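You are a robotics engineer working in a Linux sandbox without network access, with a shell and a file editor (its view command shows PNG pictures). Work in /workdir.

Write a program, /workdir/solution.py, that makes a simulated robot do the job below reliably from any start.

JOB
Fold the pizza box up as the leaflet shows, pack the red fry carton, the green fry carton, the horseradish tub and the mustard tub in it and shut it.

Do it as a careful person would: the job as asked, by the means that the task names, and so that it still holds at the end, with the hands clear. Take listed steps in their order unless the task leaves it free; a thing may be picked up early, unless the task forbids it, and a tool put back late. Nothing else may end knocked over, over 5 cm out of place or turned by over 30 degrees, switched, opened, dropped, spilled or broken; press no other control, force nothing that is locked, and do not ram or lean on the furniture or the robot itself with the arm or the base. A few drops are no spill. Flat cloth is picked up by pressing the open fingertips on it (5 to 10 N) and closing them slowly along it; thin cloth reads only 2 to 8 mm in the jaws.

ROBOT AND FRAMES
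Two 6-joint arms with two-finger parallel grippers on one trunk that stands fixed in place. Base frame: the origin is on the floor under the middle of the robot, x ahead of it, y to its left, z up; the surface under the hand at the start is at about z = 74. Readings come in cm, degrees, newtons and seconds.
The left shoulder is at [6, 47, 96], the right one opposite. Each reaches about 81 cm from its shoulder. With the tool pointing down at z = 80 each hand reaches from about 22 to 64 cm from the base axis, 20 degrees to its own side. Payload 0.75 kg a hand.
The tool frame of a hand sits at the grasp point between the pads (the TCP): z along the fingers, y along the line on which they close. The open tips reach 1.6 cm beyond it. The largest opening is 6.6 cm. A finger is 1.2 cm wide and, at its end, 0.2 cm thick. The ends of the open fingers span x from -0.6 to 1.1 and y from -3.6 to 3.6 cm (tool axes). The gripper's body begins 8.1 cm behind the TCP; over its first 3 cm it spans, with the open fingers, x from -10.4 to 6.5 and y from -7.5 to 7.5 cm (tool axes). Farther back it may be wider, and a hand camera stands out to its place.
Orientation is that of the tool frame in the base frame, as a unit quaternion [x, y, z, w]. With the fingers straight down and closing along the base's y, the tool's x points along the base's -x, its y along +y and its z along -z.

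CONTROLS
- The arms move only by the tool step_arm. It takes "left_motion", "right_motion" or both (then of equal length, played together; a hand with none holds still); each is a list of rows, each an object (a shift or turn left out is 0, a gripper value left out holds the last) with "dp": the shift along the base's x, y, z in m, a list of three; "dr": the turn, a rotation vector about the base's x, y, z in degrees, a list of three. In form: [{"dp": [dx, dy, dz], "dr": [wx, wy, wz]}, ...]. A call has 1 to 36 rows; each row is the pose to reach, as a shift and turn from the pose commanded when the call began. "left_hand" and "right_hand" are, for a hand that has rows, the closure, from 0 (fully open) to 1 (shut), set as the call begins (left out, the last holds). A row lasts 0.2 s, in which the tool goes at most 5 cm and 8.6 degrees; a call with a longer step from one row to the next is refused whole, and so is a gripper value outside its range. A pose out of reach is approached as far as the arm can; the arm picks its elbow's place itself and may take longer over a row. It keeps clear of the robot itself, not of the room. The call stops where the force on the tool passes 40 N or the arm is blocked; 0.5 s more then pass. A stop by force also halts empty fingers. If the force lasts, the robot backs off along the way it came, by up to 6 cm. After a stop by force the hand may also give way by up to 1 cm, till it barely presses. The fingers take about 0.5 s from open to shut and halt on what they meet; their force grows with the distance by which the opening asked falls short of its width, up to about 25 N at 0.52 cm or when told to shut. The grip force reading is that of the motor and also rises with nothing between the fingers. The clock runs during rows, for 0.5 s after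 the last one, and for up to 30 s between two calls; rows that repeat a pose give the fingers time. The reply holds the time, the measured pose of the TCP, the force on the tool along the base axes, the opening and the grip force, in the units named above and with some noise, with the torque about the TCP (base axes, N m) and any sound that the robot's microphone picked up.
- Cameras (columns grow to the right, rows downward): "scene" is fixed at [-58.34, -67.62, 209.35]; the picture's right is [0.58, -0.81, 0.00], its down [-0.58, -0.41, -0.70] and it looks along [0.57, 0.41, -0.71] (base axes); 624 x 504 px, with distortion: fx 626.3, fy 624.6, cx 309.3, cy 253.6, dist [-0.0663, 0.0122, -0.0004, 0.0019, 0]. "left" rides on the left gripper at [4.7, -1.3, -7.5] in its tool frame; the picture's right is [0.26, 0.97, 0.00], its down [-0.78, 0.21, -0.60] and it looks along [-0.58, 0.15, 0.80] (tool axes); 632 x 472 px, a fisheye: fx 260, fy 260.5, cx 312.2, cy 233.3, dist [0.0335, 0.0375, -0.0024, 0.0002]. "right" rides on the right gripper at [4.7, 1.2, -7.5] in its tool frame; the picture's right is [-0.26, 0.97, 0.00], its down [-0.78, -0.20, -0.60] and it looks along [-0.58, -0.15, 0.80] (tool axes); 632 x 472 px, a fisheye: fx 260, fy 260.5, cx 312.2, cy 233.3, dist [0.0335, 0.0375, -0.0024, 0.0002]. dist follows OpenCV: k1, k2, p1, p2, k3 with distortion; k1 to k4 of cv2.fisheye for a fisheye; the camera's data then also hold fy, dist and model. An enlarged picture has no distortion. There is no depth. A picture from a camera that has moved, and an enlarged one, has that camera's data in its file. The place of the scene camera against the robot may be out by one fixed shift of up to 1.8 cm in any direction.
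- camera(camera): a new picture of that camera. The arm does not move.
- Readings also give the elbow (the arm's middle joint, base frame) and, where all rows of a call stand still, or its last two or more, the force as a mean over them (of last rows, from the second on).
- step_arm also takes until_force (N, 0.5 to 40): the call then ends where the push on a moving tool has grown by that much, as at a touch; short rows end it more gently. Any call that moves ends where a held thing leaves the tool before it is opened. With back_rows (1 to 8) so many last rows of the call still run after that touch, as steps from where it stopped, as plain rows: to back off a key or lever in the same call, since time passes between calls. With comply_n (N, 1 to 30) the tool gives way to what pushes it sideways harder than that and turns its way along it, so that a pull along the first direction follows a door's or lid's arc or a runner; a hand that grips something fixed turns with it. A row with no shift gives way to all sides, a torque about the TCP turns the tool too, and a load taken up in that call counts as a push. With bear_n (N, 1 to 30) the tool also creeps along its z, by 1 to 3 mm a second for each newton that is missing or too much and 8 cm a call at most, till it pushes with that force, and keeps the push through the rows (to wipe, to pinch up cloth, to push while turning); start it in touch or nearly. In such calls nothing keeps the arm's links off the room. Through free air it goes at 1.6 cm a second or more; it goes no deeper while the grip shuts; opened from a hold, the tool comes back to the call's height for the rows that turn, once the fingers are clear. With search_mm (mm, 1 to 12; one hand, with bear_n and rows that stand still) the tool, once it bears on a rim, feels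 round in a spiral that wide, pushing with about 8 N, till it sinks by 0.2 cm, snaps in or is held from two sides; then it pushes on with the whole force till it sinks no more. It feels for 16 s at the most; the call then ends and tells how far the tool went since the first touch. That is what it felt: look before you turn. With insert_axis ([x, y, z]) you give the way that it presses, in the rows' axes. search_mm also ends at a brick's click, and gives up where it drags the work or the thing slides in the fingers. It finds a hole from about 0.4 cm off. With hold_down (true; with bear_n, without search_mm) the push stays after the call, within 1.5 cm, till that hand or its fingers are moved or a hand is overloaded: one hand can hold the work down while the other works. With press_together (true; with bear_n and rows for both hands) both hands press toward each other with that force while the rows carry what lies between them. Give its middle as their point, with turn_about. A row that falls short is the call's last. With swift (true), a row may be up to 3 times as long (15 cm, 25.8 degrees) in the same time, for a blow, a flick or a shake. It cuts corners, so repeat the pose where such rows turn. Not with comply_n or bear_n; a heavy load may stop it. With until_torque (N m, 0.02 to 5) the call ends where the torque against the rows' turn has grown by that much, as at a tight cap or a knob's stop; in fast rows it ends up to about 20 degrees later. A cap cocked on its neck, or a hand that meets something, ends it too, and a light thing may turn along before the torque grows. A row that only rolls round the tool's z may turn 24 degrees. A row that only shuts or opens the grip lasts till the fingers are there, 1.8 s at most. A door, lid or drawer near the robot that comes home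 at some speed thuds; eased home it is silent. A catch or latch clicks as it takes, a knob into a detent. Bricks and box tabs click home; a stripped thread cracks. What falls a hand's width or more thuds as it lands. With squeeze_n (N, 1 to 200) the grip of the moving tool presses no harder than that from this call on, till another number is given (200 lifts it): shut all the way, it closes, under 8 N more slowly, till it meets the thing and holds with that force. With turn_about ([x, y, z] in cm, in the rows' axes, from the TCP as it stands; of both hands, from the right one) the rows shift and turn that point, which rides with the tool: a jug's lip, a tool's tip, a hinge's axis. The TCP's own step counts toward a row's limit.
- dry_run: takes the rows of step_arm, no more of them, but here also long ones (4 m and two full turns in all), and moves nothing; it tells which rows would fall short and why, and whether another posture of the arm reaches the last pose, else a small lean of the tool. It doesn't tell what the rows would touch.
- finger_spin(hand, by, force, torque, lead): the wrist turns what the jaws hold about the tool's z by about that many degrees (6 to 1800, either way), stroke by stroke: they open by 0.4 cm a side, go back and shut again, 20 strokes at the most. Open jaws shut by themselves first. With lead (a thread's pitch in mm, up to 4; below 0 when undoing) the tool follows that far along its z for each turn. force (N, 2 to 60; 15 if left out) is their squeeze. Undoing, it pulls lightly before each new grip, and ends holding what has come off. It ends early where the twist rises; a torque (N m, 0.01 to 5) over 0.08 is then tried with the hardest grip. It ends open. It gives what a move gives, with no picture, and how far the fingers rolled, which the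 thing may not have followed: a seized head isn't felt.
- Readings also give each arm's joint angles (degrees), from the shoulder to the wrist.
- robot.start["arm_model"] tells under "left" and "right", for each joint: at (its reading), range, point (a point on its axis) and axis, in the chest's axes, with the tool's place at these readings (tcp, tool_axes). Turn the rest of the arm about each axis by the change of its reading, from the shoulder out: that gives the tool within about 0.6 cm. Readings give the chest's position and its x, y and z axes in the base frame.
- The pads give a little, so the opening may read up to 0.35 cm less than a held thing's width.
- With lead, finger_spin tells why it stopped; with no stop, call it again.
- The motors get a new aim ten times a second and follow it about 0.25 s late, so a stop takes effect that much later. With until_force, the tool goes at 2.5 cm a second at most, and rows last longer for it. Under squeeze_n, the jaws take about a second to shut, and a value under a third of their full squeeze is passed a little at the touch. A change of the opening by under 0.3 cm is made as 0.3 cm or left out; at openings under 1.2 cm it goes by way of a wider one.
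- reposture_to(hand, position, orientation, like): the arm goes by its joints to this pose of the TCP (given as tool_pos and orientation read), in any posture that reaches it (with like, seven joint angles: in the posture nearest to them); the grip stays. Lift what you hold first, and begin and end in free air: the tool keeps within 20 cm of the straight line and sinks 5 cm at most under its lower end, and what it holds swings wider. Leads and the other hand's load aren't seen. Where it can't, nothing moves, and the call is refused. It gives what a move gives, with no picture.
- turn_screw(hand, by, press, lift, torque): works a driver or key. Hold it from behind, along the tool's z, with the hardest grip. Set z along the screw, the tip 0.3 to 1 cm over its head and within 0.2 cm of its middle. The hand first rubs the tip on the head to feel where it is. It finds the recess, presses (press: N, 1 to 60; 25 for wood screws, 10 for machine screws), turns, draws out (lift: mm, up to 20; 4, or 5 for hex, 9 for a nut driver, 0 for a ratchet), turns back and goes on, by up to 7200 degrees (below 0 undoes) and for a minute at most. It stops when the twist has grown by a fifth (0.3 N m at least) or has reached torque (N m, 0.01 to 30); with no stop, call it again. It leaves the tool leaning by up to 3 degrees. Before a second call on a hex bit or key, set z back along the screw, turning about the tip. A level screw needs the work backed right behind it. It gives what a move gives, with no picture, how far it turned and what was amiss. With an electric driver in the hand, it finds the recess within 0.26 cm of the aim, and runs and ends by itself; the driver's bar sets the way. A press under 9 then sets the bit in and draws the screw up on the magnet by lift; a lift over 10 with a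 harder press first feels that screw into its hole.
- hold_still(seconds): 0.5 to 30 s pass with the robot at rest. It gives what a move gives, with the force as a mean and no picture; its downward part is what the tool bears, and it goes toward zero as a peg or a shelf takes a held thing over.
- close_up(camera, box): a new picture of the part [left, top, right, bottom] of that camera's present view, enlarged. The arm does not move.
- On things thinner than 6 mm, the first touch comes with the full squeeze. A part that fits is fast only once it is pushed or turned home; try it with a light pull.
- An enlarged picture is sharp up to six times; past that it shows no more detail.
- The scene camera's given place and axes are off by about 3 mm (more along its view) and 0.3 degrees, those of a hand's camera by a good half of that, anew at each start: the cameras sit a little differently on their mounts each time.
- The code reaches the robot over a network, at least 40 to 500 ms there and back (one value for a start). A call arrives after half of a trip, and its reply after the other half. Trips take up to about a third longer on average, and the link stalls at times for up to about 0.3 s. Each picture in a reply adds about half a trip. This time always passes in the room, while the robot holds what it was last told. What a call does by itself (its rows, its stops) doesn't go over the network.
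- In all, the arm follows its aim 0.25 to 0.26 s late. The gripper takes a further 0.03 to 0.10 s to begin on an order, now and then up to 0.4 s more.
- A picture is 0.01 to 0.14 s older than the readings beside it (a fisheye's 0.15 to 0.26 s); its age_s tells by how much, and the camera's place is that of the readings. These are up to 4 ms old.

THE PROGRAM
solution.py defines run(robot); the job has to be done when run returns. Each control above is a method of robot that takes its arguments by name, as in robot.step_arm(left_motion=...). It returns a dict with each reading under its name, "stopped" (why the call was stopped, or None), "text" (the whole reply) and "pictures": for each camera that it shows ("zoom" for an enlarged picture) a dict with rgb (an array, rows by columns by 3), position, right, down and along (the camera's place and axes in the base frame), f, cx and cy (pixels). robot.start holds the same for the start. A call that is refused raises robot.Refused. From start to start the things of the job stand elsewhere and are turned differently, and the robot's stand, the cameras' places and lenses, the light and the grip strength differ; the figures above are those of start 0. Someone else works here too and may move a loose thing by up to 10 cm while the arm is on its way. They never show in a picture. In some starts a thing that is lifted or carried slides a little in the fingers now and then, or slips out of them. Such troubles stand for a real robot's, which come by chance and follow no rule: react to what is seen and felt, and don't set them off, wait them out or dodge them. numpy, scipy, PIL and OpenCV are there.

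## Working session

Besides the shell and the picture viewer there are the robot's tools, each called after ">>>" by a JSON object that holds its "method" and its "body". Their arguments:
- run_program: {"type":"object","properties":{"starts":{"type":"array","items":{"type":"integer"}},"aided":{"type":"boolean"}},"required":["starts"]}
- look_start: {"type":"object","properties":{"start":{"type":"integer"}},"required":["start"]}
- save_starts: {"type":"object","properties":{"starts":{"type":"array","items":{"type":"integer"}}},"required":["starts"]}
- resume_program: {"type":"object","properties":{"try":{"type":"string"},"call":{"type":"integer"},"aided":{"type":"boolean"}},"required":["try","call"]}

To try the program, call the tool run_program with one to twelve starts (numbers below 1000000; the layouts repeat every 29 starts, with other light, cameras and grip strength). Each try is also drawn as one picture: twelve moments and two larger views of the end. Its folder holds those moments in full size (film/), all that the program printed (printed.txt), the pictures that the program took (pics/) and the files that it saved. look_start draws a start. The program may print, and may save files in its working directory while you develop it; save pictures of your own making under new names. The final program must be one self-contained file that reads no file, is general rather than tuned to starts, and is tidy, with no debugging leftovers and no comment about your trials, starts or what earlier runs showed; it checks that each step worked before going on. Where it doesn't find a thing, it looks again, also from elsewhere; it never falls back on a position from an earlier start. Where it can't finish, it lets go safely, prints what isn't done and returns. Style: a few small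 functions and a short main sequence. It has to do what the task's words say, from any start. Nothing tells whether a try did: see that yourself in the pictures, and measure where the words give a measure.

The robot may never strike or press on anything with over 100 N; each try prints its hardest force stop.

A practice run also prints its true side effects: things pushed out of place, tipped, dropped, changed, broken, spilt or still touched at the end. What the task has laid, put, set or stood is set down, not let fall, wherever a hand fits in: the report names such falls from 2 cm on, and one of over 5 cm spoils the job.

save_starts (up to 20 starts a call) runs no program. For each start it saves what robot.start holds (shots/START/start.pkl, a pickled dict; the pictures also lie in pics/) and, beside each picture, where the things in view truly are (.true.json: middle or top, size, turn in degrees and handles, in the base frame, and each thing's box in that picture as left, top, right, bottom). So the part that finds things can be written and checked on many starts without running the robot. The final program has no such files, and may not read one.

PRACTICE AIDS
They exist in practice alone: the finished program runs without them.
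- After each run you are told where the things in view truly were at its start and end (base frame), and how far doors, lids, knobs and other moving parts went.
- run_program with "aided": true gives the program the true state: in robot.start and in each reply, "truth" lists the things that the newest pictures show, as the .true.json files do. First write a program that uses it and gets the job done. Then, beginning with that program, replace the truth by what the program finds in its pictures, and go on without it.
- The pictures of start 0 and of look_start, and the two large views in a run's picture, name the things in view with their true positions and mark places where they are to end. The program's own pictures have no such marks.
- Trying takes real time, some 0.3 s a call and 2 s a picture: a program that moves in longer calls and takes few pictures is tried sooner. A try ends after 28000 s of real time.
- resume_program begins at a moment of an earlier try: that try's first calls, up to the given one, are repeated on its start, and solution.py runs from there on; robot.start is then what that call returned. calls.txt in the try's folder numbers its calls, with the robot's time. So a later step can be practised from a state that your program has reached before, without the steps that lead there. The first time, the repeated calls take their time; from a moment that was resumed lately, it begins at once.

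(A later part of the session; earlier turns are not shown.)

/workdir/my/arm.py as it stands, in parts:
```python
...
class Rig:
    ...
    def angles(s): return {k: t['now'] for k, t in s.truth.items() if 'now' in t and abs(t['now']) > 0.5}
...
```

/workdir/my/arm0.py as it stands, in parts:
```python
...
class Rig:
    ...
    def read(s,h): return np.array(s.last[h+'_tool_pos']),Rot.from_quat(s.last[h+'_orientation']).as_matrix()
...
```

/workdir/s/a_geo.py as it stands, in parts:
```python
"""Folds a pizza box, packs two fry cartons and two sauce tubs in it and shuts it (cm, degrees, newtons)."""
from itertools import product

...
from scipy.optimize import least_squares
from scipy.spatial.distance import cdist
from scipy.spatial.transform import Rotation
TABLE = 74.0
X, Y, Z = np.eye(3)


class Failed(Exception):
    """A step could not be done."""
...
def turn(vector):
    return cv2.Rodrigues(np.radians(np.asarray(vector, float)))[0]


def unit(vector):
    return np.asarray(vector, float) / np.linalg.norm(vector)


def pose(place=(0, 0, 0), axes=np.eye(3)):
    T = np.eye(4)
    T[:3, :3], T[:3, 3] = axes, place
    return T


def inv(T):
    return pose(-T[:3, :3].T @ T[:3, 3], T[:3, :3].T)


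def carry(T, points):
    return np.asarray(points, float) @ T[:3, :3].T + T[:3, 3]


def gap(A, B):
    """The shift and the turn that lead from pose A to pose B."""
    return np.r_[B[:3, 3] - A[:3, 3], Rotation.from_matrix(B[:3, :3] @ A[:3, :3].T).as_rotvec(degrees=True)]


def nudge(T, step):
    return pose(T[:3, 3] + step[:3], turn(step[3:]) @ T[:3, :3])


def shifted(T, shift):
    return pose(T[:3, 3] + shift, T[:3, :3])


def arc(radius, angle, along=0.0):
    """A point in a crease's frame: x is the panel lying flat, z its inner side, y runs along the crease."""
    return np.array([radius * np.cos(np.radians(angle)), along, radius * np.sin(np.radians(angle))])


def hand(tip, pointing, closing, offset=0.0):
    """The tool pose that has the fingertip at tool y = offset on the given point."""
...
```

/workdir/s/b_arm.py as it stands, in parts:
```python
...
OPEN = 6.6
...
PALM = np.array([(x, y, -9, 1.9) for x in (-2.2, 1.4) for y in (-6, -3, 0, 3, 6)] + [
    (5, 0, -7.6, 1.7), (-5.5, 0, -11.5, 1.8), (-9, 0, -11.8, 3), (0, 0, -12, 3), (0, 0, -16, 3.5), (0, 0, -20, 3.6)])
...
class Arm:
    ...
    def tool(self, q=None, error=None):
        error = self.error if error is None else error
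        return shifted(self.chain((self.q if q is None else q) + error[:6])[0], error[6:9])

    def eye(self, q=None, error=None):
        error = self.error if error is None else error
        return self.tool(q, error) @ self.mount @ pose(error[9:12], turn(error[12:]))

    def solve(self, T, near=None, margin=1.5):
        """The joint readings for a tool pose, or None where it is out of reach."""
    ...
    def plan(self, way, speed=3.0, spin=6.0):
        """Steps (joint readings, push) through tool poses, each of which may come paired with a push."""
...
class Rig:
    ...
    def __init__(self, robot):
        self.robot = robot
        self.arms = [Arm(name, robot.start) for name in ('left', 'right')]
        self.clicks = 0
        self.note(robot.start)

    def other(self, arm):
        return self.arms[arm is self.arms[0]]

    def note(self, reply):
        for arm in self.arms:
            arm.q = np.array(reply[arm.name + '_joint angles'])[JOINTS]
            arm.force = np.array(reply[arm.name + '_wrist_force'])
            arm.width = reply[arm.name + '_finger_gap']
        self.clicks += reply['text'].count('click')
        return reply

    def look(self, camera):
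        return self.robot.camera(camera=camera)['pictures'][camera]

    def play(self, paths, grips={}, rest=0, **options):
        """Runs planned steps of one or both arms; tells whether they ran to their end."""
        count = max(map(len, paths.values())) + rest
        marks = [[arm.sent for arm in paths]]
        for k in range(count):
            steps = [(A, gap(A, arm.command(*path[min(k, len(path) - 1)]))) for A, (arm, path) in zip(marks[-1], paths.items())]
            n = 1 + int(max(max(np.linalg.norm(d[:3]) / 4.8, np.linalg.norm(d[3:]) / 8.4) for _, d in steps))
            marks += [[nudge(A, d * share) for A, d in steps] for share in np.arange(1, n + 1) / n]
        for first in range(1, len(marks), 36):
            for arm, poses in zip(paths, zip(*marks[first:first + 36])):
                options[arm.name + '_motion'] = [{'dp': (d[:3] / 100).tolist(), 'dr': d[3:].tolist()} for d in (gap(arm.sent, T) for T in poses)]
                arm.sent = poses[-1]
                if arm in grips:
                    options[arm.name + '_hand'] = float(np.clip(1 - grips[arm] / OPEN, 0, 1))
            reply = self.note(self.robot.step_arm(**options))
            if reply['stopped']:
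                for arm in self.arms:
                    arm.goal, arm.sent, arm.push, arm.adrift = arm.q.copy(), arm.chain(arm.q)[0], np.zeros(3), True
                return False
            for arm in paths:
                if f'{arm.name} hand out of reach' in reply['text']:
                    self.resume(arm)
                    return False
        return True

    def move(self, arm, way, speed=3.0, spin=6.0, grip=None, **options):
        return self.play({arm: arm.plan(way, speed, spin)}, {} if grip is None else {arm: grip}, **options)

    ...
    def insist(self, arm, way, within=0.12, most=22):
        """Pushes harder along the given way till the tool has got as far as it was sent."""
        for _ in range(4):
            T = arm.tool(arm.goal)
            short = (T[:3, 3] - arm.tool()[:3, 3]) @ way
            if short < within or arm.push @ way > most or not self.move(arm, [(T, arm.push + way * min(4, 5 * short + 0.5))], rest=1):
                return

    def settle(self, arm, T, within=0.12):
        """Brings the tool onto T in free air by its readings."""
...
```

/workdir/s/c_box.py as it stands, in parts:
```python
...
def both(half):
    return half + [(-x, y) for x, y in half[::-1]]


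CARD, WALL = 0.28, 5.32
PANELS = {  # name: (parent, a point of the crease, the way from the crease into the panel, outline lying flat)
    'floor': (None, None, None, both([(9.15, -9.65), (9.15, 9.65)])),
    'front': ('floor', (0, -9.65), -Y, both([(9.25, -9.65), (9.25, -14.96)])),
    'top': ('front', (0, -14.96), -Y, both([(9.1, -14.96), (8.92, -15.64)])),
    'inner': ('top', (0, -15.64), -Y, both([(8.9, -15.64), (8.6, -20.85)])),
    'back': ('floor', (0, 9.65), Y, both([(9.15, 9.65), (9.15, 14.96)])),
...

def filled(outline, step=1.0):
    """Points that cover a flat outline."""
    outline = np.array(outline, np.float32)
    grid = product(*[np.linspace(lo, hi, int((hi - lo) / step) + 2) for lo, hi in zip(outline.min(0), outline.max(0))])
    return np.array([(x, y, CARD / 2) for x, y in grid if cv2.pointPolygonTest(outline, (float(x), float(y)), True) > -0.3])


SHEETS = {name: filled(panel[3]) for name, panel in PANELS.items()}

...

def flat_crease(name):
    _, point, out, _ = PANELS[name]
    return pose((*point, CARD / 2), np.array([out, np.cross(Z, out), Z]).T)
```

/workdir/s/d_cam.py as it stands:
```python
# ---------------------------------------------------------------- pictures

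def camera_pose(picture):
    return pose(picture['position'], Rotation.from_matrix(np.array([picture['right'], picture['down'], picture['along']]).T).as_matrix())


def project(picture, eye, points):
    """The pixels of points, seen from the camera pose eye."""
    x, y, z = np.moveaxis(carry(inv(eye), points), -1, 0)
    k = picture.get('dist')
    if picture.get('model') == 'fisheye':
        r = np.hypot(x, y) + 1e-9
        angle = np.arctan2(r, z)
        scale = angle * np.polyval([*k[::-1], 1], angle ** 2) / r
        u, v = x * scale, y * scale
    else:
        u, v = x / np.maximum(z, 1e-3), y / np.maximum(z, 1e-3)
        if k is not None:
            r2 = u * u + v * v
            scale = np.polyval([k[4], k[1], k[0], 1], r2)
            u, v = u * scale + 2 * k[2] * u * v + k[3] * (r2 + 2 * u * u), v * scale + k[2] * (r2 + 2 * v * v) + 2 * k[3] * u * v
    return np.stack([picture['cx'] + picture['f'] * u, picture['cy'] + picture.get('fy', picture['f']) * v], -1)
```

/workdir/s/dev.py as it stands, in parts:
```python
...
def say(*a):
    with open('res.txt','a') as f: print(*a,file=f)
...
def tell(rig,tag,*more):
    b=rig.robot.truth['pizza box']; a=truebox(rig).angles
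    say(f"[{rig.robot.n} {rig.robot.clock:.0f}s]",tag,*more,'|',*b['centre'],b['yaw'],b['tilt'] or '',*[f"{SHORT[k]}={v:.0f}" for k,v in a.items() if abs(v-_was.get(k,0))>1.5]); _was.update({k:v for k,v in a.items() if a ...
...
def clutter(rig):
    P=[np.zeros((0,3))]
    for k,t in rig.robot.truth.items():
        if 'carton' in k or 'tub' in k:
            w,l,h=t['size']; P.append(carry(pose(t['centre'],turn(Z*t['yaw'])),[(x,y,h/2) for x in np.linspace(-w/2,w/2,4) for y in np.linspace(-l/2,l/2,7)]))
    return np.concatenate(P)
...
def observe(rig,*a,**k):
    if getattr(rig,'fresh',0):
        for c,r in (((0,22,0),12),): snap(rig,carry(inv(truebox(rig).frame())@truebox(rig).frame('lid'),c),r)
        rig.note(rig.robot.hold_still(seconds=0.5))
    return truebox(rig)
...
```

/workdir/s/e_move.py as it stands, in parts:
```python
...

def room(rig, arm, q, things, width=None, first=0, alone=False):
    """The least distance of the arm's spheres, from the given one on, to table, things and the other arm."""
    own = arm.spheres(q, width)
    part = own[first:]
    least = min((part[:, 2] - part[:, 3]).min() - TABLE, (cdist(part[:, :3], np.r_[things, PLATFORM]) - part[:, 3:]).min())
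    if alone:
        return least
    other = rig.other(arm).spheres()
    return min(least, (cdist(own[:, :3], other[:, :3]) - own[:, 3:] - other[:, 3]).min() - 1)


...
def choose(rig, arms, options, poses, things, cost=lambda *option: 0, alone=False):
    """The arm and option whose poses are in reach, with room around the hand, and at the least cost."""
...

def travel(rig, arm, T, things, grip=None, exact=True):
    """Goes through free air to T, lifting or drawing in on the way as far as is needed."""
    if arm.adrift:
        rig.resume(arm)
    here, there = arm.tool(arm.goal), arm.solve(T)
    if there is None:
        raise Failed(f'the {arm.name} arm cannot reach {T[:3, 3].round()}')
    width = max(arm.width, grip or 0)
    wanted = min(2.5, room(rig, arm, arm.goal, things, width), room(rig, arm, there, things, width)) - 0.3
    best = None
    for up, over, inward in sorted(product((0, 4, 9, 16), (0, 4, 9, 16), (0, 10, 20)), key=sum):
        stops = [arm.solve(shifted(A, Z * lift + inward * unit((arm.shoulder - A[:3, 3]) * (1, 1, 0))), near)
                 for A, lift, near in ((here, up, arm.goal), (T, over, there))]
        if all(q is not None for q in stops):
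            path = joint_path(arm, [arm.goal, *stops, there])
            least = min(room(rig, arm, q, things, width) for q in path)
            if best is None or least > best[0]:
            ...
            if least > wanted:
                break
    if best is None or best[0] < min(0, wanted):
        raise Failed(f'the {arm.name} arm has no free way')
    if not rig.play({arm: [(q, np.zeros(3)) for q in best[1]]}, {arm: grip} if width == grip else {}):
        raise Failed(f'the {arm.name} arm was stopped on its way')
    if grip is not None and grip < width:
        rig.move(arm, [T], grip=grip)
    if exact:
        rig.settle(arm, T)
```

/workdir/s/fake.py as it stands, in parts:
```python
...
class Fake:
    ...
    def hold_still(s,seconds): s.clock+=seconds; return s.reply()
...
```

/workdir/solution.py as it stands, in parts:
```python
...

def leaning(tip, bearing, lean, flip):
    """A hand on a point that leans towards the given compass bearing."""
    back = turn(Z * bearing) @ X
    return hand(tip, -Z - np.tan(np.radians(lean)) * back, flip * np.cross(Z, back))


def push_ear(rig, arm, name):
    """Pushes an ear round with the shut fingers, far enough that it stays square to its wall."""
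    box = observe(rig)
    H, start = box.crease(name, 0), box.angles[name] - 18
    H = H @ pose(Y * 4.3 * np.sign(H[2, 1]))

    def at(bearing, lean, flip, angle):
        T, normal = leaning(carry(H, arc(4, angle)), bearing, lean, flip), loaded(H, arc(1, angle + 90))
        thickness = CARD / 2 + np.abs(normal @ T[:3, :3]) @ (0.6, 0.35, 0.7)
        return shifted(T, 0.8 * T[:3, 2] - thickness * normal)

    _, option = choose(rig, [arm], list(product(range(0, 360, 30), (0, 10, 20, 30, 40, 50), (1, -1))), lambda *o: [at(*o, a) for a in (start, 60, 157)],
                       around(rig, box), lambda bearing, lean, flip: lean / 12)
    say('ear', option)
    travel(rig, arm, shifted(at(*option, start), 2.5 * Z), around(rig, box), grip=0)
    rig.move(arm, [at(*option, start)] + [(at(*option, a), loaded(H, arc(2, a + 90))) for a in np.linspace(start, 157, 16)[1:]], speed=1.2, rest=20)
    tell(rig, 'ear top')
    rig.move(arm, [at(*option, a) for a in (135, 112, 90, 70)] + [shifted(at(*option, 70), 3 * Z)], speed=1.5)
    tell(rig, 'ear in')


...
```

```bash
cd /workdir/s; mkdir -p old1; cp *.py old1/; python3 - <<'EOF'
s=open('c_box.py').read()
a=s.index('SHEETS = ')
s=s[:a]+'''def flat_crease(name):
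    _, point, out, _ = PANELS[name]
    return pose((*point, CARD / 2), np.array([out, np.cross(Z, out), Z]).T)


def standing(x, y, yaw, height=0.0):
    return pose((x, y, TABLE + height), turn(Z * yaw))


SHEETS = {name: filled(panel[3], CARD / 2) for name, panel in PANELS.items()}
CREASES = {name: flat_crease(name) for name in PANELS if name != 'floor'}


class Box:
    """Where the box stands and how far each crease is folded; frames carry the panels there from the flat blank."""

    def __init__(self, place, angles=()):
        self.place = np.array(place, float)
        self.angles = {**dict.fromkeys(CREASES, 0.0), **dict(angles)}
        self.floor = standing(*self.place)
        self.frames = {'floor': self.floor}
        for name, C in CREASES.items():
            parent, angle = self.frames[PANELS[name][0]], self.angles[name]
            self.frames[name] = parent @ C @ pose(axes=turn(-Y * angle)) @ inv(C) if angle else parent

    def bent(self, angles):
        return Box(self.place, {**self.angles, **angles})

    def crease(self, name, along=0.0):
        return self.frames[PANELS[name][0]] @ CREASES[name] @ pose(Y * along)

    def points(self):
        return np.concatenate([carry(self.frames[name], sheet) for name, sheet in SHEETS.items()])


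# ---------------------------------------------------------------- the things to pack
# Their frame: the middle of the underside, x along the length.

Kind = namedtuple('Kind', 'outline width height turns')
CARTON = Kind(both([(5.9, -2.7), (5.9, 2.7)]), 5.4, 2.4, (0, 180))
TUB = Kind([tuple(arc(2.55, angle)[::2]) for angle in range(0, 360, 20)], 5.1, 2.7, range(0, 360, 30))
KINDS = {'red fry carton': CARTON, 'green fry carton': CARTON, 'horseradish tub': TUB, 'mustard tub': TUB}
TOPS = {name: filled(kind.outline, kind.height) for name, kind in KINDS.items()}
'''
s=s.replace("def filled(outline, step=1.0):","def filled(outline, height=0.0, step=1.0):").replace("(x, y, CARD / 2) for x, y in grid","(x, y, height) for x, y in grid")
open('c_box.py','w').write(s)

s=open('a_geo.py').read()
s=s.replace("from itertools import product","from collections import namedtuple\nfrom itertools import product")
s=s.replace("X, Y, Z = np.eye(3)\n","X, Y, Z = np.eye(3)\nSIGNS = (1, -1)\n")
s=s.rstrip()+'''


def leaning(tip, bearing, lean, flip):
    """A hand on a point that leans towards the given compass bearing, with its fingers side by side."""
    back = turn(Z * bearing) @ X
    return hand(tip, -Z - np.tan(np.radians(lean)) * back, flip * np.cross(Z, back))


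def astride(H, tip, elevation, offset, flip, tilt=0):
    """A hand across the crease H that comes from the given elevation; offset > 0 means its outer finger's tip."""
    return H @ hand(tip, -arc(1, elevation, np.tan(np.radians(tilt))), flip * arc(1, elevation - 90), flip * offset)


def slanting(H, tip, angle, tilt, end, flip, offset=0.0, out=0.0):
    """A hand with its pads at an angle about the crease H. It points along the crease from the given end,
    or by tilt towards it; offset > 0 means the tip of the finger that is ahead in the sense of folding."""
    pointing = -end * Y * np.cos(np.radians(tilt)) - arc(np.sin(np.radians(tilt)), angle)
    return H @ hand(tip - out * pointing, pointing, flip * arc(1, angle + 90), flip * offset)


def along_axes(H, vector):
    return H[:3, :3] @ np.asarray(vector, float)


'''
open('a_geo.py','w').write(s)

s=open('b_arm.py').read()
s=s.replace("""        self.clicks = 0
        self.note(robot.start)""","""        self.clicks, self.held = 0, None
        self.box, self.items, self.fixed = None, {}, np.zeros((0, 3))
        self.note(robot.start)""")
s=s.replace("""    def play(self""","""    def wait(self, seconds):
        self.note(self.robot.hold_still(seconds=seconds))

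    def play(self""")
open('b_arm.py','w').write(s)

s=open('e_move.py').read()
s=s.replace("def travel(rig, arm, T, things, grip=None, exact=True):","def travel(rig, arm, T, grip=None):")
s=s.replace("    width = max(arm.width, grip or 0)\n","    width, things = max(arm.width, grip or 0), around(rig)\n")
s=s.replace("""    if exact:
        rig.settle(arm, T)
""","")
s=s.replace("def room(rig",'''def clutter(rig, skip=None):
    return np.concatenate([rig.fixed] + [carry(T, TOPS[name]) for name, T in rig.items.items() if name != skip])


def around(rig, skip=None):
    return np.r_[rig.box.points() if rig.box else np.zeros((0, 3)), clutter(rig, skip)]


def room(rig''',1)
s=s.rstrip()+'''


def approach(rig, arm, hover, grip, look=None):
    """Goes to a pose over the work, looks at the work from there and corrects the pose."""
    for _ in range(3):
        T = hover()
        travel(rig, arm, T, grip)
        look() if look else observe(rig, eyes=[arm])
        if np.linalg.norm(gap(T, hover())[:3]) < 1:
            return rig.settle(arm, hover())
    raise Failed('the work does not stay in its place')


def lift_off(rig, arm, height=3):
    T = arm.tool()
    rig.move(arm, [shifted(T, 0.3 * Z), shifted(T, height * Z)])


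def park(rig, arm):
    travel(rig, arm, leaning(np.array([27, -38 * arm.sign, TABLE + 20]), 180, 0, -1), OPEN)


'''
open('e_move.py','w').write(s)
EOF
cat > f_fold.py <<'EOF'
# ---------------------------------------------------------------- holding and sliding

def release(rig):
    if rig.held:
        lift_off(rig, rig.held[0])
        rig.held = None


def hold(rig, arm, spot, away, press, coming=({},), bearings=range(0, 360, 15)):
    """Presses the box down at a spot, the hand as far towards away (box axes) as can be and clear of the coming folds."""
    release(rig)

    def at(bearing, lean, flip, height=0.0):
        return rig.box.floor @ leaning(np.add(spot, height * Z), bearing, lean, flip)

    def cost(bearing, lean, flip):
        return lean / 15 - (carry(inv(rig.box.floor) @ at(bearing, lean, flip), PALM[:, :3]) @ away - PALM[:, 3]).min() / 2

    things = np.concatenate([clutter(rig)] + [rig.box.bent(angles).points() for angles in coming])
    _, option = choose(rig, [arm], list(product(bearings, (15, 25, 35, 45, 55), SIGNS)), lambda *o: [at(*o), at(*o, 7)], things, cost, alone=True)
    say('hold', option)
    travel(rig, arm, at(*option, 2.1), OPEN)
    rig.settle(arm, at(*option, 2.1))
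    rig.move(arm, [at(*option, 0.5), (at(*option), -Z * press)], speed=1)
    rig.held = arm, spot, away, press, coming, bearings


def steady(rig):
    """A stop of either arm takes the push off the holding hand; this puts it back."""
    if rig.held and not rig.held[0].push.any():
        hold(rig, *rig.held)


def slide(rig, arms, where, goal, spots, width, press, look=None):
    """Slides a thing over the table with two fingertips pressed on one of the spots on it."""
    def at(spot, bearing, lean, flip, share=0.0, height=0.0):
        return nudge(where(), gap(where(), goal) * share) @ leaning(spots[spot] + height * Z, bearing, lean, flip)

    options = product(range(len(spots)), range(0, 360, 20), (0, 15, 30) if width == OPEN else (30, 40, 50), SIGNS)
    arm, option = choose(rig, arms, list(options), lambda *o: [at(*o, 0, 3), at(*o), at(*o, 1)], rig.fixed,
                         lambda spot, bearing, lean, flip: lean / 10 + spot)
    say('slide', arm.name, option)
    approach(rig, arm, lambda: at(*option, 0, 2.1), width, look)
    way = gap(where(), goal)[:3]
    pull = 0.4 * press * way / max(1, np.linalg.norm(way)) - press * Z
    rig.move(arm, [at(*option, 0, 0.5), (at(*option), -press * Z), (at(*option, 0.1), pull), (at(*option, 1), pull)], speed=1.2, spin=3, rest=2)
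    lift_off(rig, arm)


def drag(rig, arm, place):
    release(rig)
    goal = standing(*place)
    for _ in range(4):
        off = gap(rig.box.floor, goal)
        if np.linalg.norm(off[:3]) < 1.2 and abs(off[5]) < 3:
            return
        park(rig, rig.other(arm))
        slide(rig, [arm], lambda: rig.box.floor, goal, [4 * Y + 0.4 * Z, 0.4 * Z], OPEN, 8)
        rig.box = Box(place, rig.box.angles)
        observe(rig, eyes=[arm])
        tell(rig, 'dragged')
    raise Failed('the box does not slide')


# ---------------------------------------------------------------- folding

def prying(H, inset, flip, tilt, level, width=OPEN, height=CARD / 2):
    return astride(H, np.array([-inset, 0, height]), level, -width / 2, flip, tilt)


def pry(rig, arm, name, length, inset, along, flip, tilt):
    """Lifts a flat panel: one fingertip bears on the card behind its crease, the other takes the edge, and the hand rocks back."""
    for level in (88, 88, 87.3, 88.7) * 2:
        def at(*more):
            return prying(rig.box.crease(name, along), inset, flip, tilt, *more)

        def rocking(rise, width, press):
            return at(level + rise, width), along_axes(rig.box.crease(name), (-3, 0, -press))

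        approach(rig, arm, lambda: at(level, OPEN, 1.5), OPEN)
        held = rig.move(arm, [at(level, OPEN, 0.5), (at(level), -19 * Z)], speed=1)
        held = held and rig.move(arm, [rocking(0, length + inset - 0.15, 19)], grip=length - 1.2, squeeze_n=11, rest=6)
        tell(rig, 'taken', arm.width)
        for rises in ((1, 2, 4, 6, 8, 10, 12, 15, 18, 21), range(24, 43, 3)):
            press = 18 if rises[0] == 1 or np.linalg.norm(arm.force) < 27 else 11
            held = held and rig.move(arm, [rocking(rise, arm.width, press) for rise in rises]) and arm.width > length - 1.0
        if held:
            rig.move(arm, [rocking(rise, arm.width, 7) for rise in (38, 33, 28)])
            rig.move(arm, [at(level + 24, OPEN, 0.6), at(level, OPEN, 0.7), at(level, OPEN, 3)], grip=OPEN, squeeze_n=200)
        else:
            rig.move(arm, [shifted(arm.tool(), 3 * Z)], grip=OPEN, squeeze_n=200)
        steady(rig)
        observe(rig, {name: 23 * held}, [arm])
        tell(rig, 'pried', held)
        if rig.box.frames[name if name != 'top' else 'inner'][2, 2] < np.cos(np.radians(12)):
            return
    raise Failed('a panel would not come off the table')


def raise_side(rig, arm, name):
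    """Pries a side wall off the table and pushes it so far over that it springs back to upright."""
    inset, s = 6 - WALL, name[1]
    hold(rig, rig.other(arm), (-2.2 * s, 5.5, 0.4), Y, 15, [{('side', 1): 90, ('side', -1): 90}])

    def at(along, flip, tilt, tip):
        return astride(rig.box.crease(name, along), tip, np.interp(tip[2], (0, 3), (88.5, 90)), OPEN / 2, flip, tilt)

    def poses(along, flip, tilt):
        return [prying(rig.box.crease(name, along), inset, flip, tilt, level) for level in (130, 88.5)] + [at(along, flip, tilt, arc(WALL, a)) for a in (90, 150)]

    def pushing(angle):
        tip = arc(WALL, angle) - (0.06, 0, 1.3 - angle / 200) if angle < 90 else arc(WALL - 0.8, angle) + arc(CARD / 2, angle - 90)
        across = np.interp(angle, (20, 90, 130), (2, 4, 6))
        inward = 1 + across * np.tan(np.radians(60 - angle)) if angle < 60 else 0
        return at(*option, tip), along_axes(rig.box.crease(name), arc(across, angle + 90) - arc(inward, angle))

    _, option = choose(rig, [arm], list(product((-3 * s, -5 * s, -7 * s), SIGNS, range(-25, 26, 5))), poses, around(rig),
                       lambda along, flip, tilt: abs(tilt) / 5 + abs(along) / 2)
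    say('panel', name, option)
    if rig.box.angles[name] < 12:
        pry(rig, arm, name, WALL, inset, *option)
    travel(rig, arm, at(*option, np.array([WALL + 0.4, 0, 2.8])), OPEN)
    rig.settle(arm, at(*option, np.array([WALL + 0.4, 0, 2.8])))
    rig.move(arm, [at(*option, np.array([WALL + 0.3, 0, 0.4]))], speed=1)
    if rig.move(arm, [pushing(angle) for angle in np.linspace(19, 150, 20)], speed=1, rest=1):
        rig.insist(arm, -Z)
        tell(rig, 'top', arm.force.round(), arm.push)
        rig.wait(15)
    rig.move(arm, [at(*option, arc(WALL - 0.7, angle)) for angle in np.linspace(130, 75, 5)] + [at(*option, np.array([1.5, 0, 7]))], speed=1.5)
    return observe(rig, {name: 86}, [arm]).angles[name] > 65


def fold_ear(rig, arm, name):
    """Takes a front ear from above and turns it so far that it springs back square to its wall."""
    side = PANELS[name][0]
    end = np.sign(rig.box.bent({side: 90}).crease(name)[2, 1])

    def at(flip, angle, box=None):
        H = (box or rig.box.bent({side: 90})).crease(name, 3.2 * end)
        return slanting(H, arc(3.4, angle), angle, 0, end, flip)

    def over():
        return pose(at(flip, rig.box.angles[name], rig.box)[:3, 3], at(flip, 20)[:3, :3])

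    _, (flip,) = choose(rig, [arm], [(1,), (-1,)], lambda flip: [at(flip, a) for a in (20, 60, 100, 157)], around(rig))
    approach(rig, arm, lambda: shifted(over(), 3 * Z), 4.5)
    rig.move(arm, [over(), at(flip, 20)], speed=1.5)
    rig.move(arm, [at(flip, 20)], grip=0, squeeze_n=10, rest=5)
    rig.move(arm, [at(flip, a) for a in np.linspace(20, 157, 24)[1:]], spin=6.5, rest=6)
    rig.wait(5)
    rig.move(arm, [at(flip, a) for a in np.linspace(157, 90, 12)[1:]], spin=6.5)
    rig.move(arm, [shifted(at(flip, 90), up * Z) for up in (0, 0, 0, 4)], grip=2.5, squeeze_n=200)
    return observe(rig, {name: 88}, [arm]).angles[name] > 60


def rolled(front, fold, radius=3.5):
    """A point on the inner wall's outer face and the way to push it, in the front crease's frame, for a fold of up to 180 over the wall's top."""
    box = Box((0, 0, 0), {'front': front, 'top': min(fold, 90), 'inner': max(0, fold - 90)})
    tip = arc(radius, box.angles['inner']) + arc(CARD / 2, box.angles['inner'] - 90)
    return carry(inv(box.crease('front')) @ box.crease('inner'), tip), arc(1, front + fold + 90)


def raise_front(rig, arm, name):
    """Pries the front's end off the table, gets under it and pushes the wall up and its top over."""
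    hold(rig, rig.other(arm), (0, 5.5, 0.4), Y, 15)
    way = [(np.array([11.9, 0, 3]), 0 * Z, 85), (np.array([11.6, 0, 0.6]), 0 * Z, 65), (np.array([9.9, 0, 0.6]), 0 * Z, 58)]
    way += [(*rolled(front, 22, np.interp(front, (20, 70), (3.5, 2))), max(58, front)) for front in np.linspace(20, 90, 8)]
    way += [(*rolled(90, fold, 2), 90) for fold in np.linspace(22, 95, 6)[1:]]

    def poses(flip, tilt):
        return [astride(rig.box.crease(name), tip, elevation, OPEN / 2, flip, tilt) for tip, _, elevation in way]

    _, option = choose(rig, [arm], list(product(SIGNS, range(-20, 21, 10))), lambda *o: poses(*o)[::2], around(rig), lambda flip, tilt: abs(tilt) / 10)
    say('sweep', option)
    if rig.box.frames['inner'][2, 2] > np.cos(np.radians(12)):
        pry(rig, arm, 'top', 5.89, 0.2, 0, *option)
    first, *path = poses(*option)
    travel(rig, arm, first, OPEN)
    rig.settle(arm, first)
    pushes = [along_axes(rig.box.crease(name), (2 if k < 10 else 8) * push) for k, (_, push, _) in enumerate(way[1:])]
    rig.move(arm, list(zip(path, pushes)), speed=1.2, rest=6)
    tell(rig, 'sweep', arm.force.round())
    rig.move(arm, path[:9:-1] + [shifted(path[10], 3 * Z)], speed=1.5)
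    return observe(rig, {name: 50, 'top': 45}, [arm]).angles[name] > 30


def roll_front(rig, arm, name):
    """Folds the inner wall down between the fingers, squeezes the double wall and draws it down till the tabs click."""
    def at(flip, tip, width, push=0):
        return astride(rig.box.crease('front'), np.array(tip, float), 90, -width / 2, flip), -push * Z

    _, (flip,) = choose(rig, [arm], [(1,), (-1,)], lambda flip: [at(flip, tip, OPEN)[0] for tip in ((5, 0, 8), (-4, 0, 6), (-4, 0, 1))], around(rig))
    approach(rig, arm, lambda: at(flip, rolled(50, 50)[0] + 3 * X, OPEN)[0], OPEN)
    rig.move(arm, [at(flip, rolled(angle, angle)[0], OPEN, 3 * (angle > 70)) for angle in np.linspace(50, 90, 6)], speed=1.5)
    rig.move(arm, [at(flip, rolled(90, 90)[0], 4.4, 3)], grip=4.4, speed=0.5)
    rig.move(arm, [at(flip, (-3.9, 0, 3), 4.4, 5)], speed=0.7)
    rig.move(arm, [at(flip, (-1.6, 0, 0.6), 2, 8), at(flip, (-0.8, 0, 0.8), 1, 3)], speed=0.6, grip=0, squeeze_n=14, rest=2)
    tell(rig, 'closed', arm.width, arm.force.round())
    rig.clicks = 0
    for squeeze in (9, 13, 17):
        for push in (0, -5, 5, -5, 0):
            rig.move(arm, [at(flip, (-arm.width, 0, 1), arm.width + 0.15, push)], grip=0, squeeze_n=200, rest=2)
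            tell(rig, 'squeezed', arm.width, arm.force.round())
            if arm.width < 0.95:
                break
        for push in range(16, 45, 7):
            if not rig.clicks and arm.force[2] < 28 and arm.tool()[2, 3] > TABLE + 2:
                rig.move(arm, [at(flip, (-0.85, 0, 0.5), 1, push)], grip=0, squeeze_n=squeeze, rest=1)
                tell(rig, 'pushed', push, arm.width, arm.force.round())
        rig.move(arm, [at(flip, (-0.85, 0, 0.5), 1)])
        if rig.clicks:
            break
        rig.move(arm, [at(flip, (-1.2, 0, 1.2), 1.7)], grip=1.7, squeeze_n=200, rest=1)
    T = at(flip, (-0.85, 0, 0.8), 1)[0]
    rig.move(arm, [T, T, T, shifted(T, 6 * Z)], grip=4 if rig.clicks else OPEN, squeeze_n=200)
    if rig.clicks:
        locked = {'front': 89.5, 'top': 81.5, 'inner': 98, **{(part, s): 90 for part in ('side', 'front ear') for s in SIGNS}}
        rig.box = rig.box.bent(locked)
    observe(rig, {} if rig.clicks else {'front': 60, 'top': 55, 'inner': 55}, [arm])
    return rig.clicks > 0


def push_ear(rig, arm, name):
    """Pushes a back ear round with the shut fingers, far enough that it stays square to its wall."""
    start = rig.box.angles[name] - 18

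    def at(bearing, lean, flip, angle):
        H = rig.box.crease(name, 4.3 * np.sign(rig.box.crease(name)[2, 1]))
        T, normal = leaning(carry(H, arc(4, angle)), bearing, lean, flip), along_axes(H, arc(1, angle + 90))
        thickness = CARD / 2 + np.abs(normal @ T[:3, :3]) @ (0.6, 0.35, 0.7)
        return shifted(T, 0.8 * T[:3, 2] - thickness * normal), 2 * normal * (angle > start)

    _, option = choose(rig, [arm], list(product(range(0, 360, 30), (0, 10, 20, 30, 40, 50), SIGNS)), lambda *o: [at(*o, a)[0] for a in (start, 60, 157)],
                       around(rig), lambda bearing, lean, flip: lean / 12)
    say('ear', option)
    approach(rig, arm, lambda: shifted(at(*option, start)[0], 2.5 * Z), 0)
    rig.move(arm, [at(*option, a) for a in np.linspace(start, 157, 16)], speed=1.2, rest=20)
    tell(rig, 'ear top')
    rig.move(arm, [at(*option, a)[0] for a in (135, 112, 90, 70)] + [shifted(at(*option, 70)[0], 3 * Z)], speed=1.5)
    return observe(rig, {name: 94}, [arm]).angles[name] > 65


def raise_lid(rig, arm, name):
    """Pries the flap off the table, gets under the lid and pushes the back wall up."""
    way = [(np.array([28.9, 0, 3]), 85), (np.array([28.6, 0, 0.5]), 65), (np.array([26.0, 0, 0.5]), 50)]
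    way += [(arc(25.7, angle), 50) for angle in (*np.linspace(5, 104, 12), 90, 75, 60)] + [(arc(30, 52), 50)]

    def poses(flip, tilt):
        return [astride(rig.box.crease(name), tip, elevation, OPEN / 2, flip, tilt) for tip, elevation in way]

    if rig.box.frames['flap'][2, 2] > np.cos(np.radians(12)):
        _, option = choose(rig, [arm], list(product((0, -3, 3), SIGNS, range(-20, 21, 10))),
                           lambda along, *o: [prying(rig.box.crease('flap', along), 1.3, *o, level) for level in (130, 88.5)],
                           around(rig), lambda along, flip, tilt: abs(along) / 2 + abs(tilt) / 10)
        say('lid pry', option)
        pry(rig, arm, 'flap', 4.51, 1.3, *option)
    _, option = choose(rig, [arm], list(product(SIGNS, range(-40, 41, 10))), lambda *o: poses(*o)[::2], clutter(rig), lambda flip, tilt: abs(tilt) / 10)
    say('lid sweep', option)
    first, *path = poses(*option)
    travel(rig, arm, first, OPEN)
    rig.settle(arm, first)
    rig.move(arm, path[:14], speed=1.5)
    rig.wait(10)
    rig.move(arm, path[14:])
    return observe(rig, {name: 34, 'lid': -1, 'flap': 23}, [arm]).frames['lid'][2, 2] < np.cos(np.radians(18))


def bend(rig, arm, name, alongs, end, tilts, top):
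    """Takes a panel that stands free by its faces and rolls it round its crease."""
    start = rig.box.angles[name]

    def at(flip, tilt, along, angle, out=0.0):
        return slanting(rig.box.crease(name), arc(3 - tilt / 150, angle, along), angle, tilt, end, flip, 0, out)

    _, option = choose(rig, [arm], list(product(SIGNS, tilts, alongs)), lambda *o: [at(*o, start, 4)] + [at(*o, a) for a in np.linspace(start, top, 4)],
                       clutter(rig), lambda flip, tilt, along: abs(tilt - tilts[0]) / 10 + abs(along - alongs[0]) / 3)
    say('bend', name, option)
    approach(rig, arm, lambda: at(*option, start, 4), OPEN)
    rig.move(arm, [at(*option, start)], speed=1.5)
    rig.move(arm, [at(*option, start)], grip=0, squeeze_n=200, rest=2)
    tell(rig, 'pinched', arm.width)
    rig.move(arm, [at(*option, a) for a in np.linspace(start, top, 20)[1:]], spin=7, rest=15)
    tell(rig, 'rolled', arm.width, arm.force.round())
    rig.move(arm, [at(*option, a) for a in np.linspace(top, 75, 8)[1:]], spin=7)
    rig.move(arm, [at(*option, 75, out) for out in (0, 0, 0, 4.5)], grip=2.5)


def crimp(rig, arm, name):
    """Bites a bent wing flat against the lid, so that it stays square when it is let go."""
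    def at(flip, tilt, angle, width, inset, lift=2.0, out=0.0):
        return slanting(rig.box.crease(name, 4.4 * name[1]), np.array([-inset, 0, lift]), angle, -tilt, name[1], flip, width / 2, out)

    _, option = choose(rig, [arm], list(product(SIGNS, (35, 25, 15, 5, 0))), lambda *o: [at(*o, 138, 4.9, 1, -1.5, 6), at(*o, 138, 4.9, 1), at(*o, 165, 1, 4.5)],
                       clutter(rig), lambda flip, tilt: -tilt / 10)
    say('crimp', name, option)
    approach(rig, arm, lambda: at(*option, 138, 5.2, 0.9, -1.8, 6), 5.2)
    rig.move(arm, [at(*option, 138, 5.2, 0.9, -1.8), at(*option, 138, 5.2, 1.0)], speed=1.5)
    for angle, width, inset in ((146, 4.7, 1.7), (154, 4.2, 3), (160, 3.8, 4.6)):
        rig.move(arm, [at(*option, angle, width, inset)], grip=width, rest=1)
    rig.move(arm, [at(*option, 168, 1, 4.2)], grip=0, speed=0.4, rest=15)
    tell(rig, 'shut', arm.width, arm.force.round())
    rig.move(arm, [at(*option, 160, OPEN, 2.5, -0.8, out) for out in (0, 0, 6)], grip=OPEN, speed=1.5)


def fold_wing(rig, arm, name):
    if rig.box.angles[name] < 50:
        bend(rig, arm, name, (4.6 * name[1],), name[1], (20, 10, 30, 0), 128)
        steady(rig)
        observe(rig, {name: 70, 'flap': 0}, [arm])
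        tell(rig, 'bent')
    if rig.box.angles[name] >= 50:
        crimp(rig, arm, name)
        observe(rig, {name: 98}, [arm])
    return rig.box.angles[name] > 85


def fold_flap(rig, arm, name):
    """The flap is left springy: pressing on the front wall, it is what keeps the box shut."""
    bend(rig, arm, name, (0, -2 * arm.sign, -4 * arm.sign), -arm.sign, (70, 80, 75, 65, 60, 90), 116)
    return observe(rig, {name: 63}, [arm]).angles[name] > 45


def lower_lid(rig, arm):
    """Pushes the lid over with one finger while the other comes to back the box; gives the poses that go on to shut it."""
    rest = rig.box.angles['back'], rig.box.angles['lid']

    def pushing(back, lid, radius, off=0.3):
        tip = arc(5.31, back) + arc(radius, back + lid) + arc(off, back + lid - 90)
        return tip, max(25 if radius < 16 else 15, np.degrees(np.arcsin(np.clip(-tip[0] / OPEN, 0, 1))) * (radius < 7))

    def poses(flip, tilt):
        return [astride(rig.box.crease('back'), tip, elevation, -OPEN / 2, flip, tilt) for tip, elevation in way]

    way = [(pushing(*rest, 16.5, 2.5)[0] + 3 * X, 15), pushing(*rest, 16.5, 1.5)]
    way += [pushing(back, rest[1], 16.5, 0.6) for back in np.linspace(rest[0], 88, 6)] + [pushing(90, 5, 12), pushing(90, 12, 5.9)]
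    way += [pushing(90, lid, 5.9) for lid in (25, 35, 45, 55, 72, 83, 89, 94)]
    _, option = choose(rig, [arm], list(product(SIGNS, range(-40, 41, 10))), poses, clutter(rig), lambda flip, tilt: abs(tilt) / 10)
    say('shut', option)
    approach(rig, arm, lambda: poses(*option)[0], OPEN)
    path = poses(*option)
    rig.move(arm, path[1:-3], speed=1.2, rest=1)
    return path[-3:]


def shut(rig, arm, name):
    """Lowers the lid with one hand while the other tucks the flap in behind the front wall."""
    helper = rig.other(arm)
    hold(rig, helper, (0, -9.75, 5.6), 0 * Y, 10, [{'back': 90, name: angle, 'flap': 99} for angle in (45, 60, 75, 90)], [270])
    lower, deeper, home = lower_lid(rig, arm)
    rig.held = None
    rig.move(helper, [shifted(helper.tool(), along_axes(rig.box.floor, shift)) for shift in ((0, 0, 0.6), (0, -6, 2))])
    box = observe(rig, {'back': 90, name: 67}, [helper])
    tell(rig, 'let go')
    hinge = np.array([-19.3, 0, 5.31])
    touch = carry(inv(box.crease('front')) @ box.crease('flap'), arc(3.7, box.angles['flap']))
    slope = np.degrees(np.arctan2(*(touch - hinge)[::-2])) - 0.5
    stops = [touch + (2, 0, 0.7), touch + (0.5, 0, 0.2)]
    stops += [hinge + arc(*polar) for polar in ((17, slope), (17, 4), (17.1, 1.2), (17.9, 2.2), (20, 4), (25, 9))]

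    def tucking(flip, tilt):
        return [astride(box.crease('front'), tip, 25, 0, flip, tilt) for tip in stops]

    _, option = choose(rig, [helper], list(product(SIGNS, range(-40, 41, 10))), tucking, clutter(rig), lambda flip, tilt: abs(tilt) / 10)
    say('tuck', option)
    first, *tuck = tucking(*option)
    travel(rig, helper, first, 0)
    rig.settle(helper, first)
    rig.move(helper, tuck[:2], speed=0.5, rest=2)
    rig.play({helper: helper.plan(tuck[2:4], 0.5), arm: arm.plan([lower], 0.15)}, rest=2)
    rig.play({helper: helper.plan(tuck[4:5], 0.2), arm: arm.plan([(deeper, -3 * Z)], 0.2)}, rest=2)
    rig.move(helper, tuck[5:], speed=1)
    rig.move(arm, [(home, -8 * Z)], speed=0.4, rest=25)
    rig.move(arm, [shifted(home, along_axes(box.floor, shift)) for shift in ((0, 0.3, 0.5), (0, 8, 16))])
    box = observe(rig, {'back': 88, name: 93, 'flap': 86}, [helper])
    return box.angles['back'] + box.angles[name] > 176


EOF
cat > g_pack.py <<'EOF'
# ---------------------------------------------------------------- moving the things

def reach(arm, T):
    return np.linalg.norm((T[:3, 3] - arm.shoulder)[:2])


def nearer(rig, T):
    return min(rig.arms, key=lambda arm: reach(arm, T))


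def gripping(T, spin, lean, flip):
    return T @ leaning(0.45 * Z, spin, lean, flip)


def transfer(rig, name, goal):
    """Carries a thing to the frame goal and sets it down; tells whether it arrived in the fingers."""
    kind, arm, things = KINDS[name], nearer(rig, rig.items[name]), around(rig, name)

    def ends(spin, end, lean, flip):
        return gripping(rig.items[name], spin, lean, flip), gripping(goal, end, lean, flip)

    def poses(*option, height=8):
        A, B = ends(*option)
        return [A, shifted(A, height * Z), shifted(B, height * Z), B]

    def cost(spin, end, lean, flip):
        tips = carry(ends(spin, end, lean, flip)[0], [(0.3, 3.8, 1), (0.3, -3.8, 1)])
        return lean / 15 + 2 * max(0, 2 - cdist(tips, things).min())

    def free_way(height):
        A, B = poses(*option, height=height)[1:3]
        load = carry(inv(ends(*option)[0]) @ rig.items[name], TOPS[name] * (1, 1, 0))
        way = [nudge(A, gap(A, B) * share) for share in np.linspace(0, 1, 15)]
        return min(min(cdist(carry(T, load), things).min() - 0.7, room(rig, arm, q, things)) if q is not None else -9
                   for T, q in ((T, arm.solve(T)) for T in way))

    _, option = choose(rig, [arm], list(product(kind.turns, (0, 180), (0, 10, 20, 30), SIGNS)), poses, things, cost)
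    height = max((3, 5, 7.5, 10, 13, 16), key=lambda height: min(1, free_way(height)) - height / 100)
    say('transfer', name, option, height, free_way(height))
    approach(rig, arm, lambda: shifted(ends(*option)[0], 5 * Z), OPEN, lambda: locate(rig, name, arm))
    start, up, over, end = poses(*option, height=height)
    rig.move(arm, [shifted(start, 2.5 * Z), start], speed=1.2, rest=1)
    rig.move(arm, [start], grip=0, squeeze_n=10, rest=6)
    tell(rig, 'gripped', arm.width)
    if abs(arm.width - kind.width + 0.2) < 0.5:
        rig.move(arm, [shifted(start, Z), up, over], speed=2, spin=5, rest=1)
        tell(rig, 'over', arm.width)
    arrived = abs(arm.width - kind.width + 0.2) < 0.5
    if arrived:
        rig.settle(arm, over)
        rig.move(arm, [shifted(end, 1.5 * Z), (end, -Z)], speed=1.2, rest=2)
        rig.items[name] = goal
    T = arm.tool(arm.goal)
    rig.move(arm, [T, T, T, T, shifted(T, 7 * Z)], grip=kind.width + 0.8, squeeze_n=200, speed=1.5)
    locate(rig, name, arm)
    tell(rig, 'set down', arrived)
    return arrived


def work_area(rig, places):
    """Points on the table that the blank, the hands at its ends and the open lid will take up."""
    stations = [rig.box.floor] + [standing(*place) for place in places]
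    flat = np.r_[Box((0, 0, 0)).points()[::3] - TABLE * Z, filled(both([(3, -26), (3, -20)]))]
    swept = [carry(nudge(stations[0], gap(*stations[:2]) * share), flat) for share in np.linspace(0, 1, 5)]
    lid_work = carry(stations[2], np.r_[flat[flat[:, 1] > -10], filled(both([(4, 36), (4, 42)]))])
    return np.concatenate([*swept, lid_work, carry(stations[3], filled(both([(12.5, -13), (12.5, 34)]), step=2))])[:, :2]


def make_room(rig, name, area):
    """Brings a thing out of the work area and within easy reach, if it is not."""
    def good(T, margin):
        if not 27 < reach(arm, T) < (59 if KINDS[name] is TUB else 57 + 4 * abs(T[:3, 0] @ unit(T[:3, 3] - arm.shoulder))) - margin:
            return False
        return taken.query(carry(T, TOPS[name])[:, :2])[0].min() > 1 + margin

    for _ in range(4):
        T = rig.items[name]
        arm, taken = nearer(rig, T), cKDTree(area)
        if good(T, 0):
            return
        far = reach(arm, T) > 59
        taken = cKDTree(np.r_[area, clutter(rig, name)[:, :2], [(rig.edge + 1, y) for y in range(-70, 70)]])
        spots = [pose(T[:3, 3] + (x, y, 0), turn(Z * yaw) @ T[:3, :3]) for x, y, yaw in sorted(
            product(range(-30, 31, 2), range(-30, 31, 2), (0,) if far or KINDS[name] is TUB else range(-90, 90, 15)),
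            key=lambda step: np.hypot(*step[:2]) + abs(step[2]) / 30)]
        goal = next((spot for spot in spots if good(spot, 1.2)), None)
        say('room', name, T[:2, 3], goal is not None and goal[:2, 3])
        if goal is None:
            return
        if far:
            slide(rig, [arm], lambda: rig.items[name], goal, [KINDS[name].height * Z], 2.5, 3, lambda: locate(rig, name, arm))
            rig.items[name] = goal
            locate(rig, name, arm)
        else:
            transfer(rig, name, goal)


def shove(rig, name, to):
    """Pushes a carton along the box's floor till its middle is at y = to."""
    start = carry(inv(rig.box.floor), rig.items[name][:3, 3])

    def at(lean, flip, y, height=1.0):
        return rig.box.floor @ leaning(np.array([start[0], y - 3.3, height]), 270, lean, flip)

    arm = nearer(rig, rig.box.floor @ pose(-20 * Y))
    if arm is not nearer(rig, rig.box.floor @ pose(20 * Y)):
        park(rig, rig.other(arm))
    _, option = choose(rig, [arm], list(product((10, 15, 5, 20), SIGNS)), lambda *o: [at(*o, start[1] - 1, 7), at(*o, start[1] - 1), at(*o, to)],
                       around(rig), lambda lean, flip: abs(lean - 10) / 10)
    say('shove', option)
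    approach(rig, arm, lambda: at(*option, start[1] - 1, 5), OPEN)
    rig.move(arm, [at(*option, start[1] - 1), at(*option, to)], speed=0.8, rest=2)
    rig.move(arm, [at(*option, to - 0.7), at(*option, to - 0.7, 7)], speed=1.5)
    rig.items[name] = shifted(rig.items[name], along_axes(rig.box.floor, Y * (to - start[1])))
    observe(rig, eyes=[arm])
    locate(rig, name, arm)
    tell(rig, 'shoved')


BERTHS = {  # name: (x, y, yaw) where it is set down in the box, and the y at which it is to end
    'red fry carton': (0, 3.5, 0, 6.3), 'green fry carton': (0, -0.9, 0, 0.9),
    'horseradish tub': (-3.7, -4.9, 90, -4.9), 'mustard tub': (3.7, -4.9, 90, -4.9)}


def pack(rig, name):
    """Sets a thing in the box and pushes it home."""
    x, y, yaw, home = BERTHS[name]

    def off():
        return carry(inv(rig.box.floor), rig.items[name][:3, 3]) - (x, home, CARD)

    if np.abs(off()[:2]).max() > 4 or off()[2] > 1 or KINDS[name] is TUB:
        park(rig, rig.other(nearer(rig, rig.items[name])))
        transfer(rig, name, rig.box.floor @ pose((x, y, CARD), turn(Z * yaw)))
    if KINDS[name] is CARTON and np.abs(off()[:2]).max() < 4 and off()[1] < -0.5:
        shove(rig, name, home)
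    return np.all(np.abs(off()) < (1.5, 0.8, 0.8))


EOF
cat > h_main.py <<'EOF'
# ---------------------------------------------------------------- the job

def ensure(rig, step, *arguments):
    """Does a step until it is seen to have worked."""
    for _ in range(3):
        steady(rig)
        done = step(rig, *arguments)
        tell(rig, 'DONE' if done else 'NOT DONE', step.__name__, arguments[-1])
        if done:
            return
    raise Failed(f'{arguments[-1]} did not come right')


def stations(rig):
    """Where the box is to stand for folding its front, for folding its lid, and for packing."""
    way = -np.sign(rig.box.floor[1, 1])
    x, yaw = max(38, rig.edge + 9), 90 + 90 * way
    return [(x, 13 * way, yaw), (x, 13 * way, yaw), (x, 1 + 2 * way, yaw)]


def prepare(rig):
    places = stations(rig)
    area = work_area(rig, places)
    for name in sorted(KINDS, key=lambda name: -reach(nearer(rig, rig.items[name]), rig.items[name])):
        make_room(rig, name, area)
    return places


def fold_base(rig, arm, place):
    drag(rig, arm, place)
    park(rig, arm)
    for s in (-arm.sign, arm.sign):
        ensure(rig, raise_side, arm, ('side', s))
    for s in (-arm.sign, arm.sign):
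        ensure(rig, fold_ear, arm, ('front ear', s))
    ensure(rig, raise_front, arm, 'front')
    ensure(rig, roll_front, arm, 'inner')


def fold_lid(rig, arm, place):
    helper = rig.other(arm)
    drag(rig, helper, place)
    park(rig, arm)
    hold(rig, helper, (0, -1, 0.4), -Y, 15)
    for s in (arm.sign, -arm.sign):
        ensure(rig, push_ear, arm, ('back ear', s))
    ensure(rig, raise_lid, arm, 'back')
    hold(rig, helper, (0, 5, 0.4), -0.3 * Y, 20)
    for s in (arm.sign, -arm.sign):
        ensure(rig, fold_wing, arm, ('wing', s))
    hold(rig, helper, (0, -1, 0.4), -Y, 15)
    ensure(rig, fold_flap, arm, 'flap')


def fill(rig, arm, place):
    drag(rig, arm, place)
    for name in KINDS:
        ensure(rig, pack, name)


EOF
sed -i 's/^from scipy.spatial.distance import cdist/from scipy.spatial import cKDTree\nfrom scipy.spatial.distance import cdist/' a_geo.py
cat > mk.sh <<'EOF'
#!/bin/bash
cd /workdir/s; cat a_geo.py b_arm.py c_box.py d_cam.py e_move.py f_fold.py g_pack.py h_main.py dev.py "$@" > ../solution.py; python3 -m pyflakes ../solution.py 2>/dev/null | head; python3 -m py_compile ../solution.py
EOF
```

```text
(no output)
```

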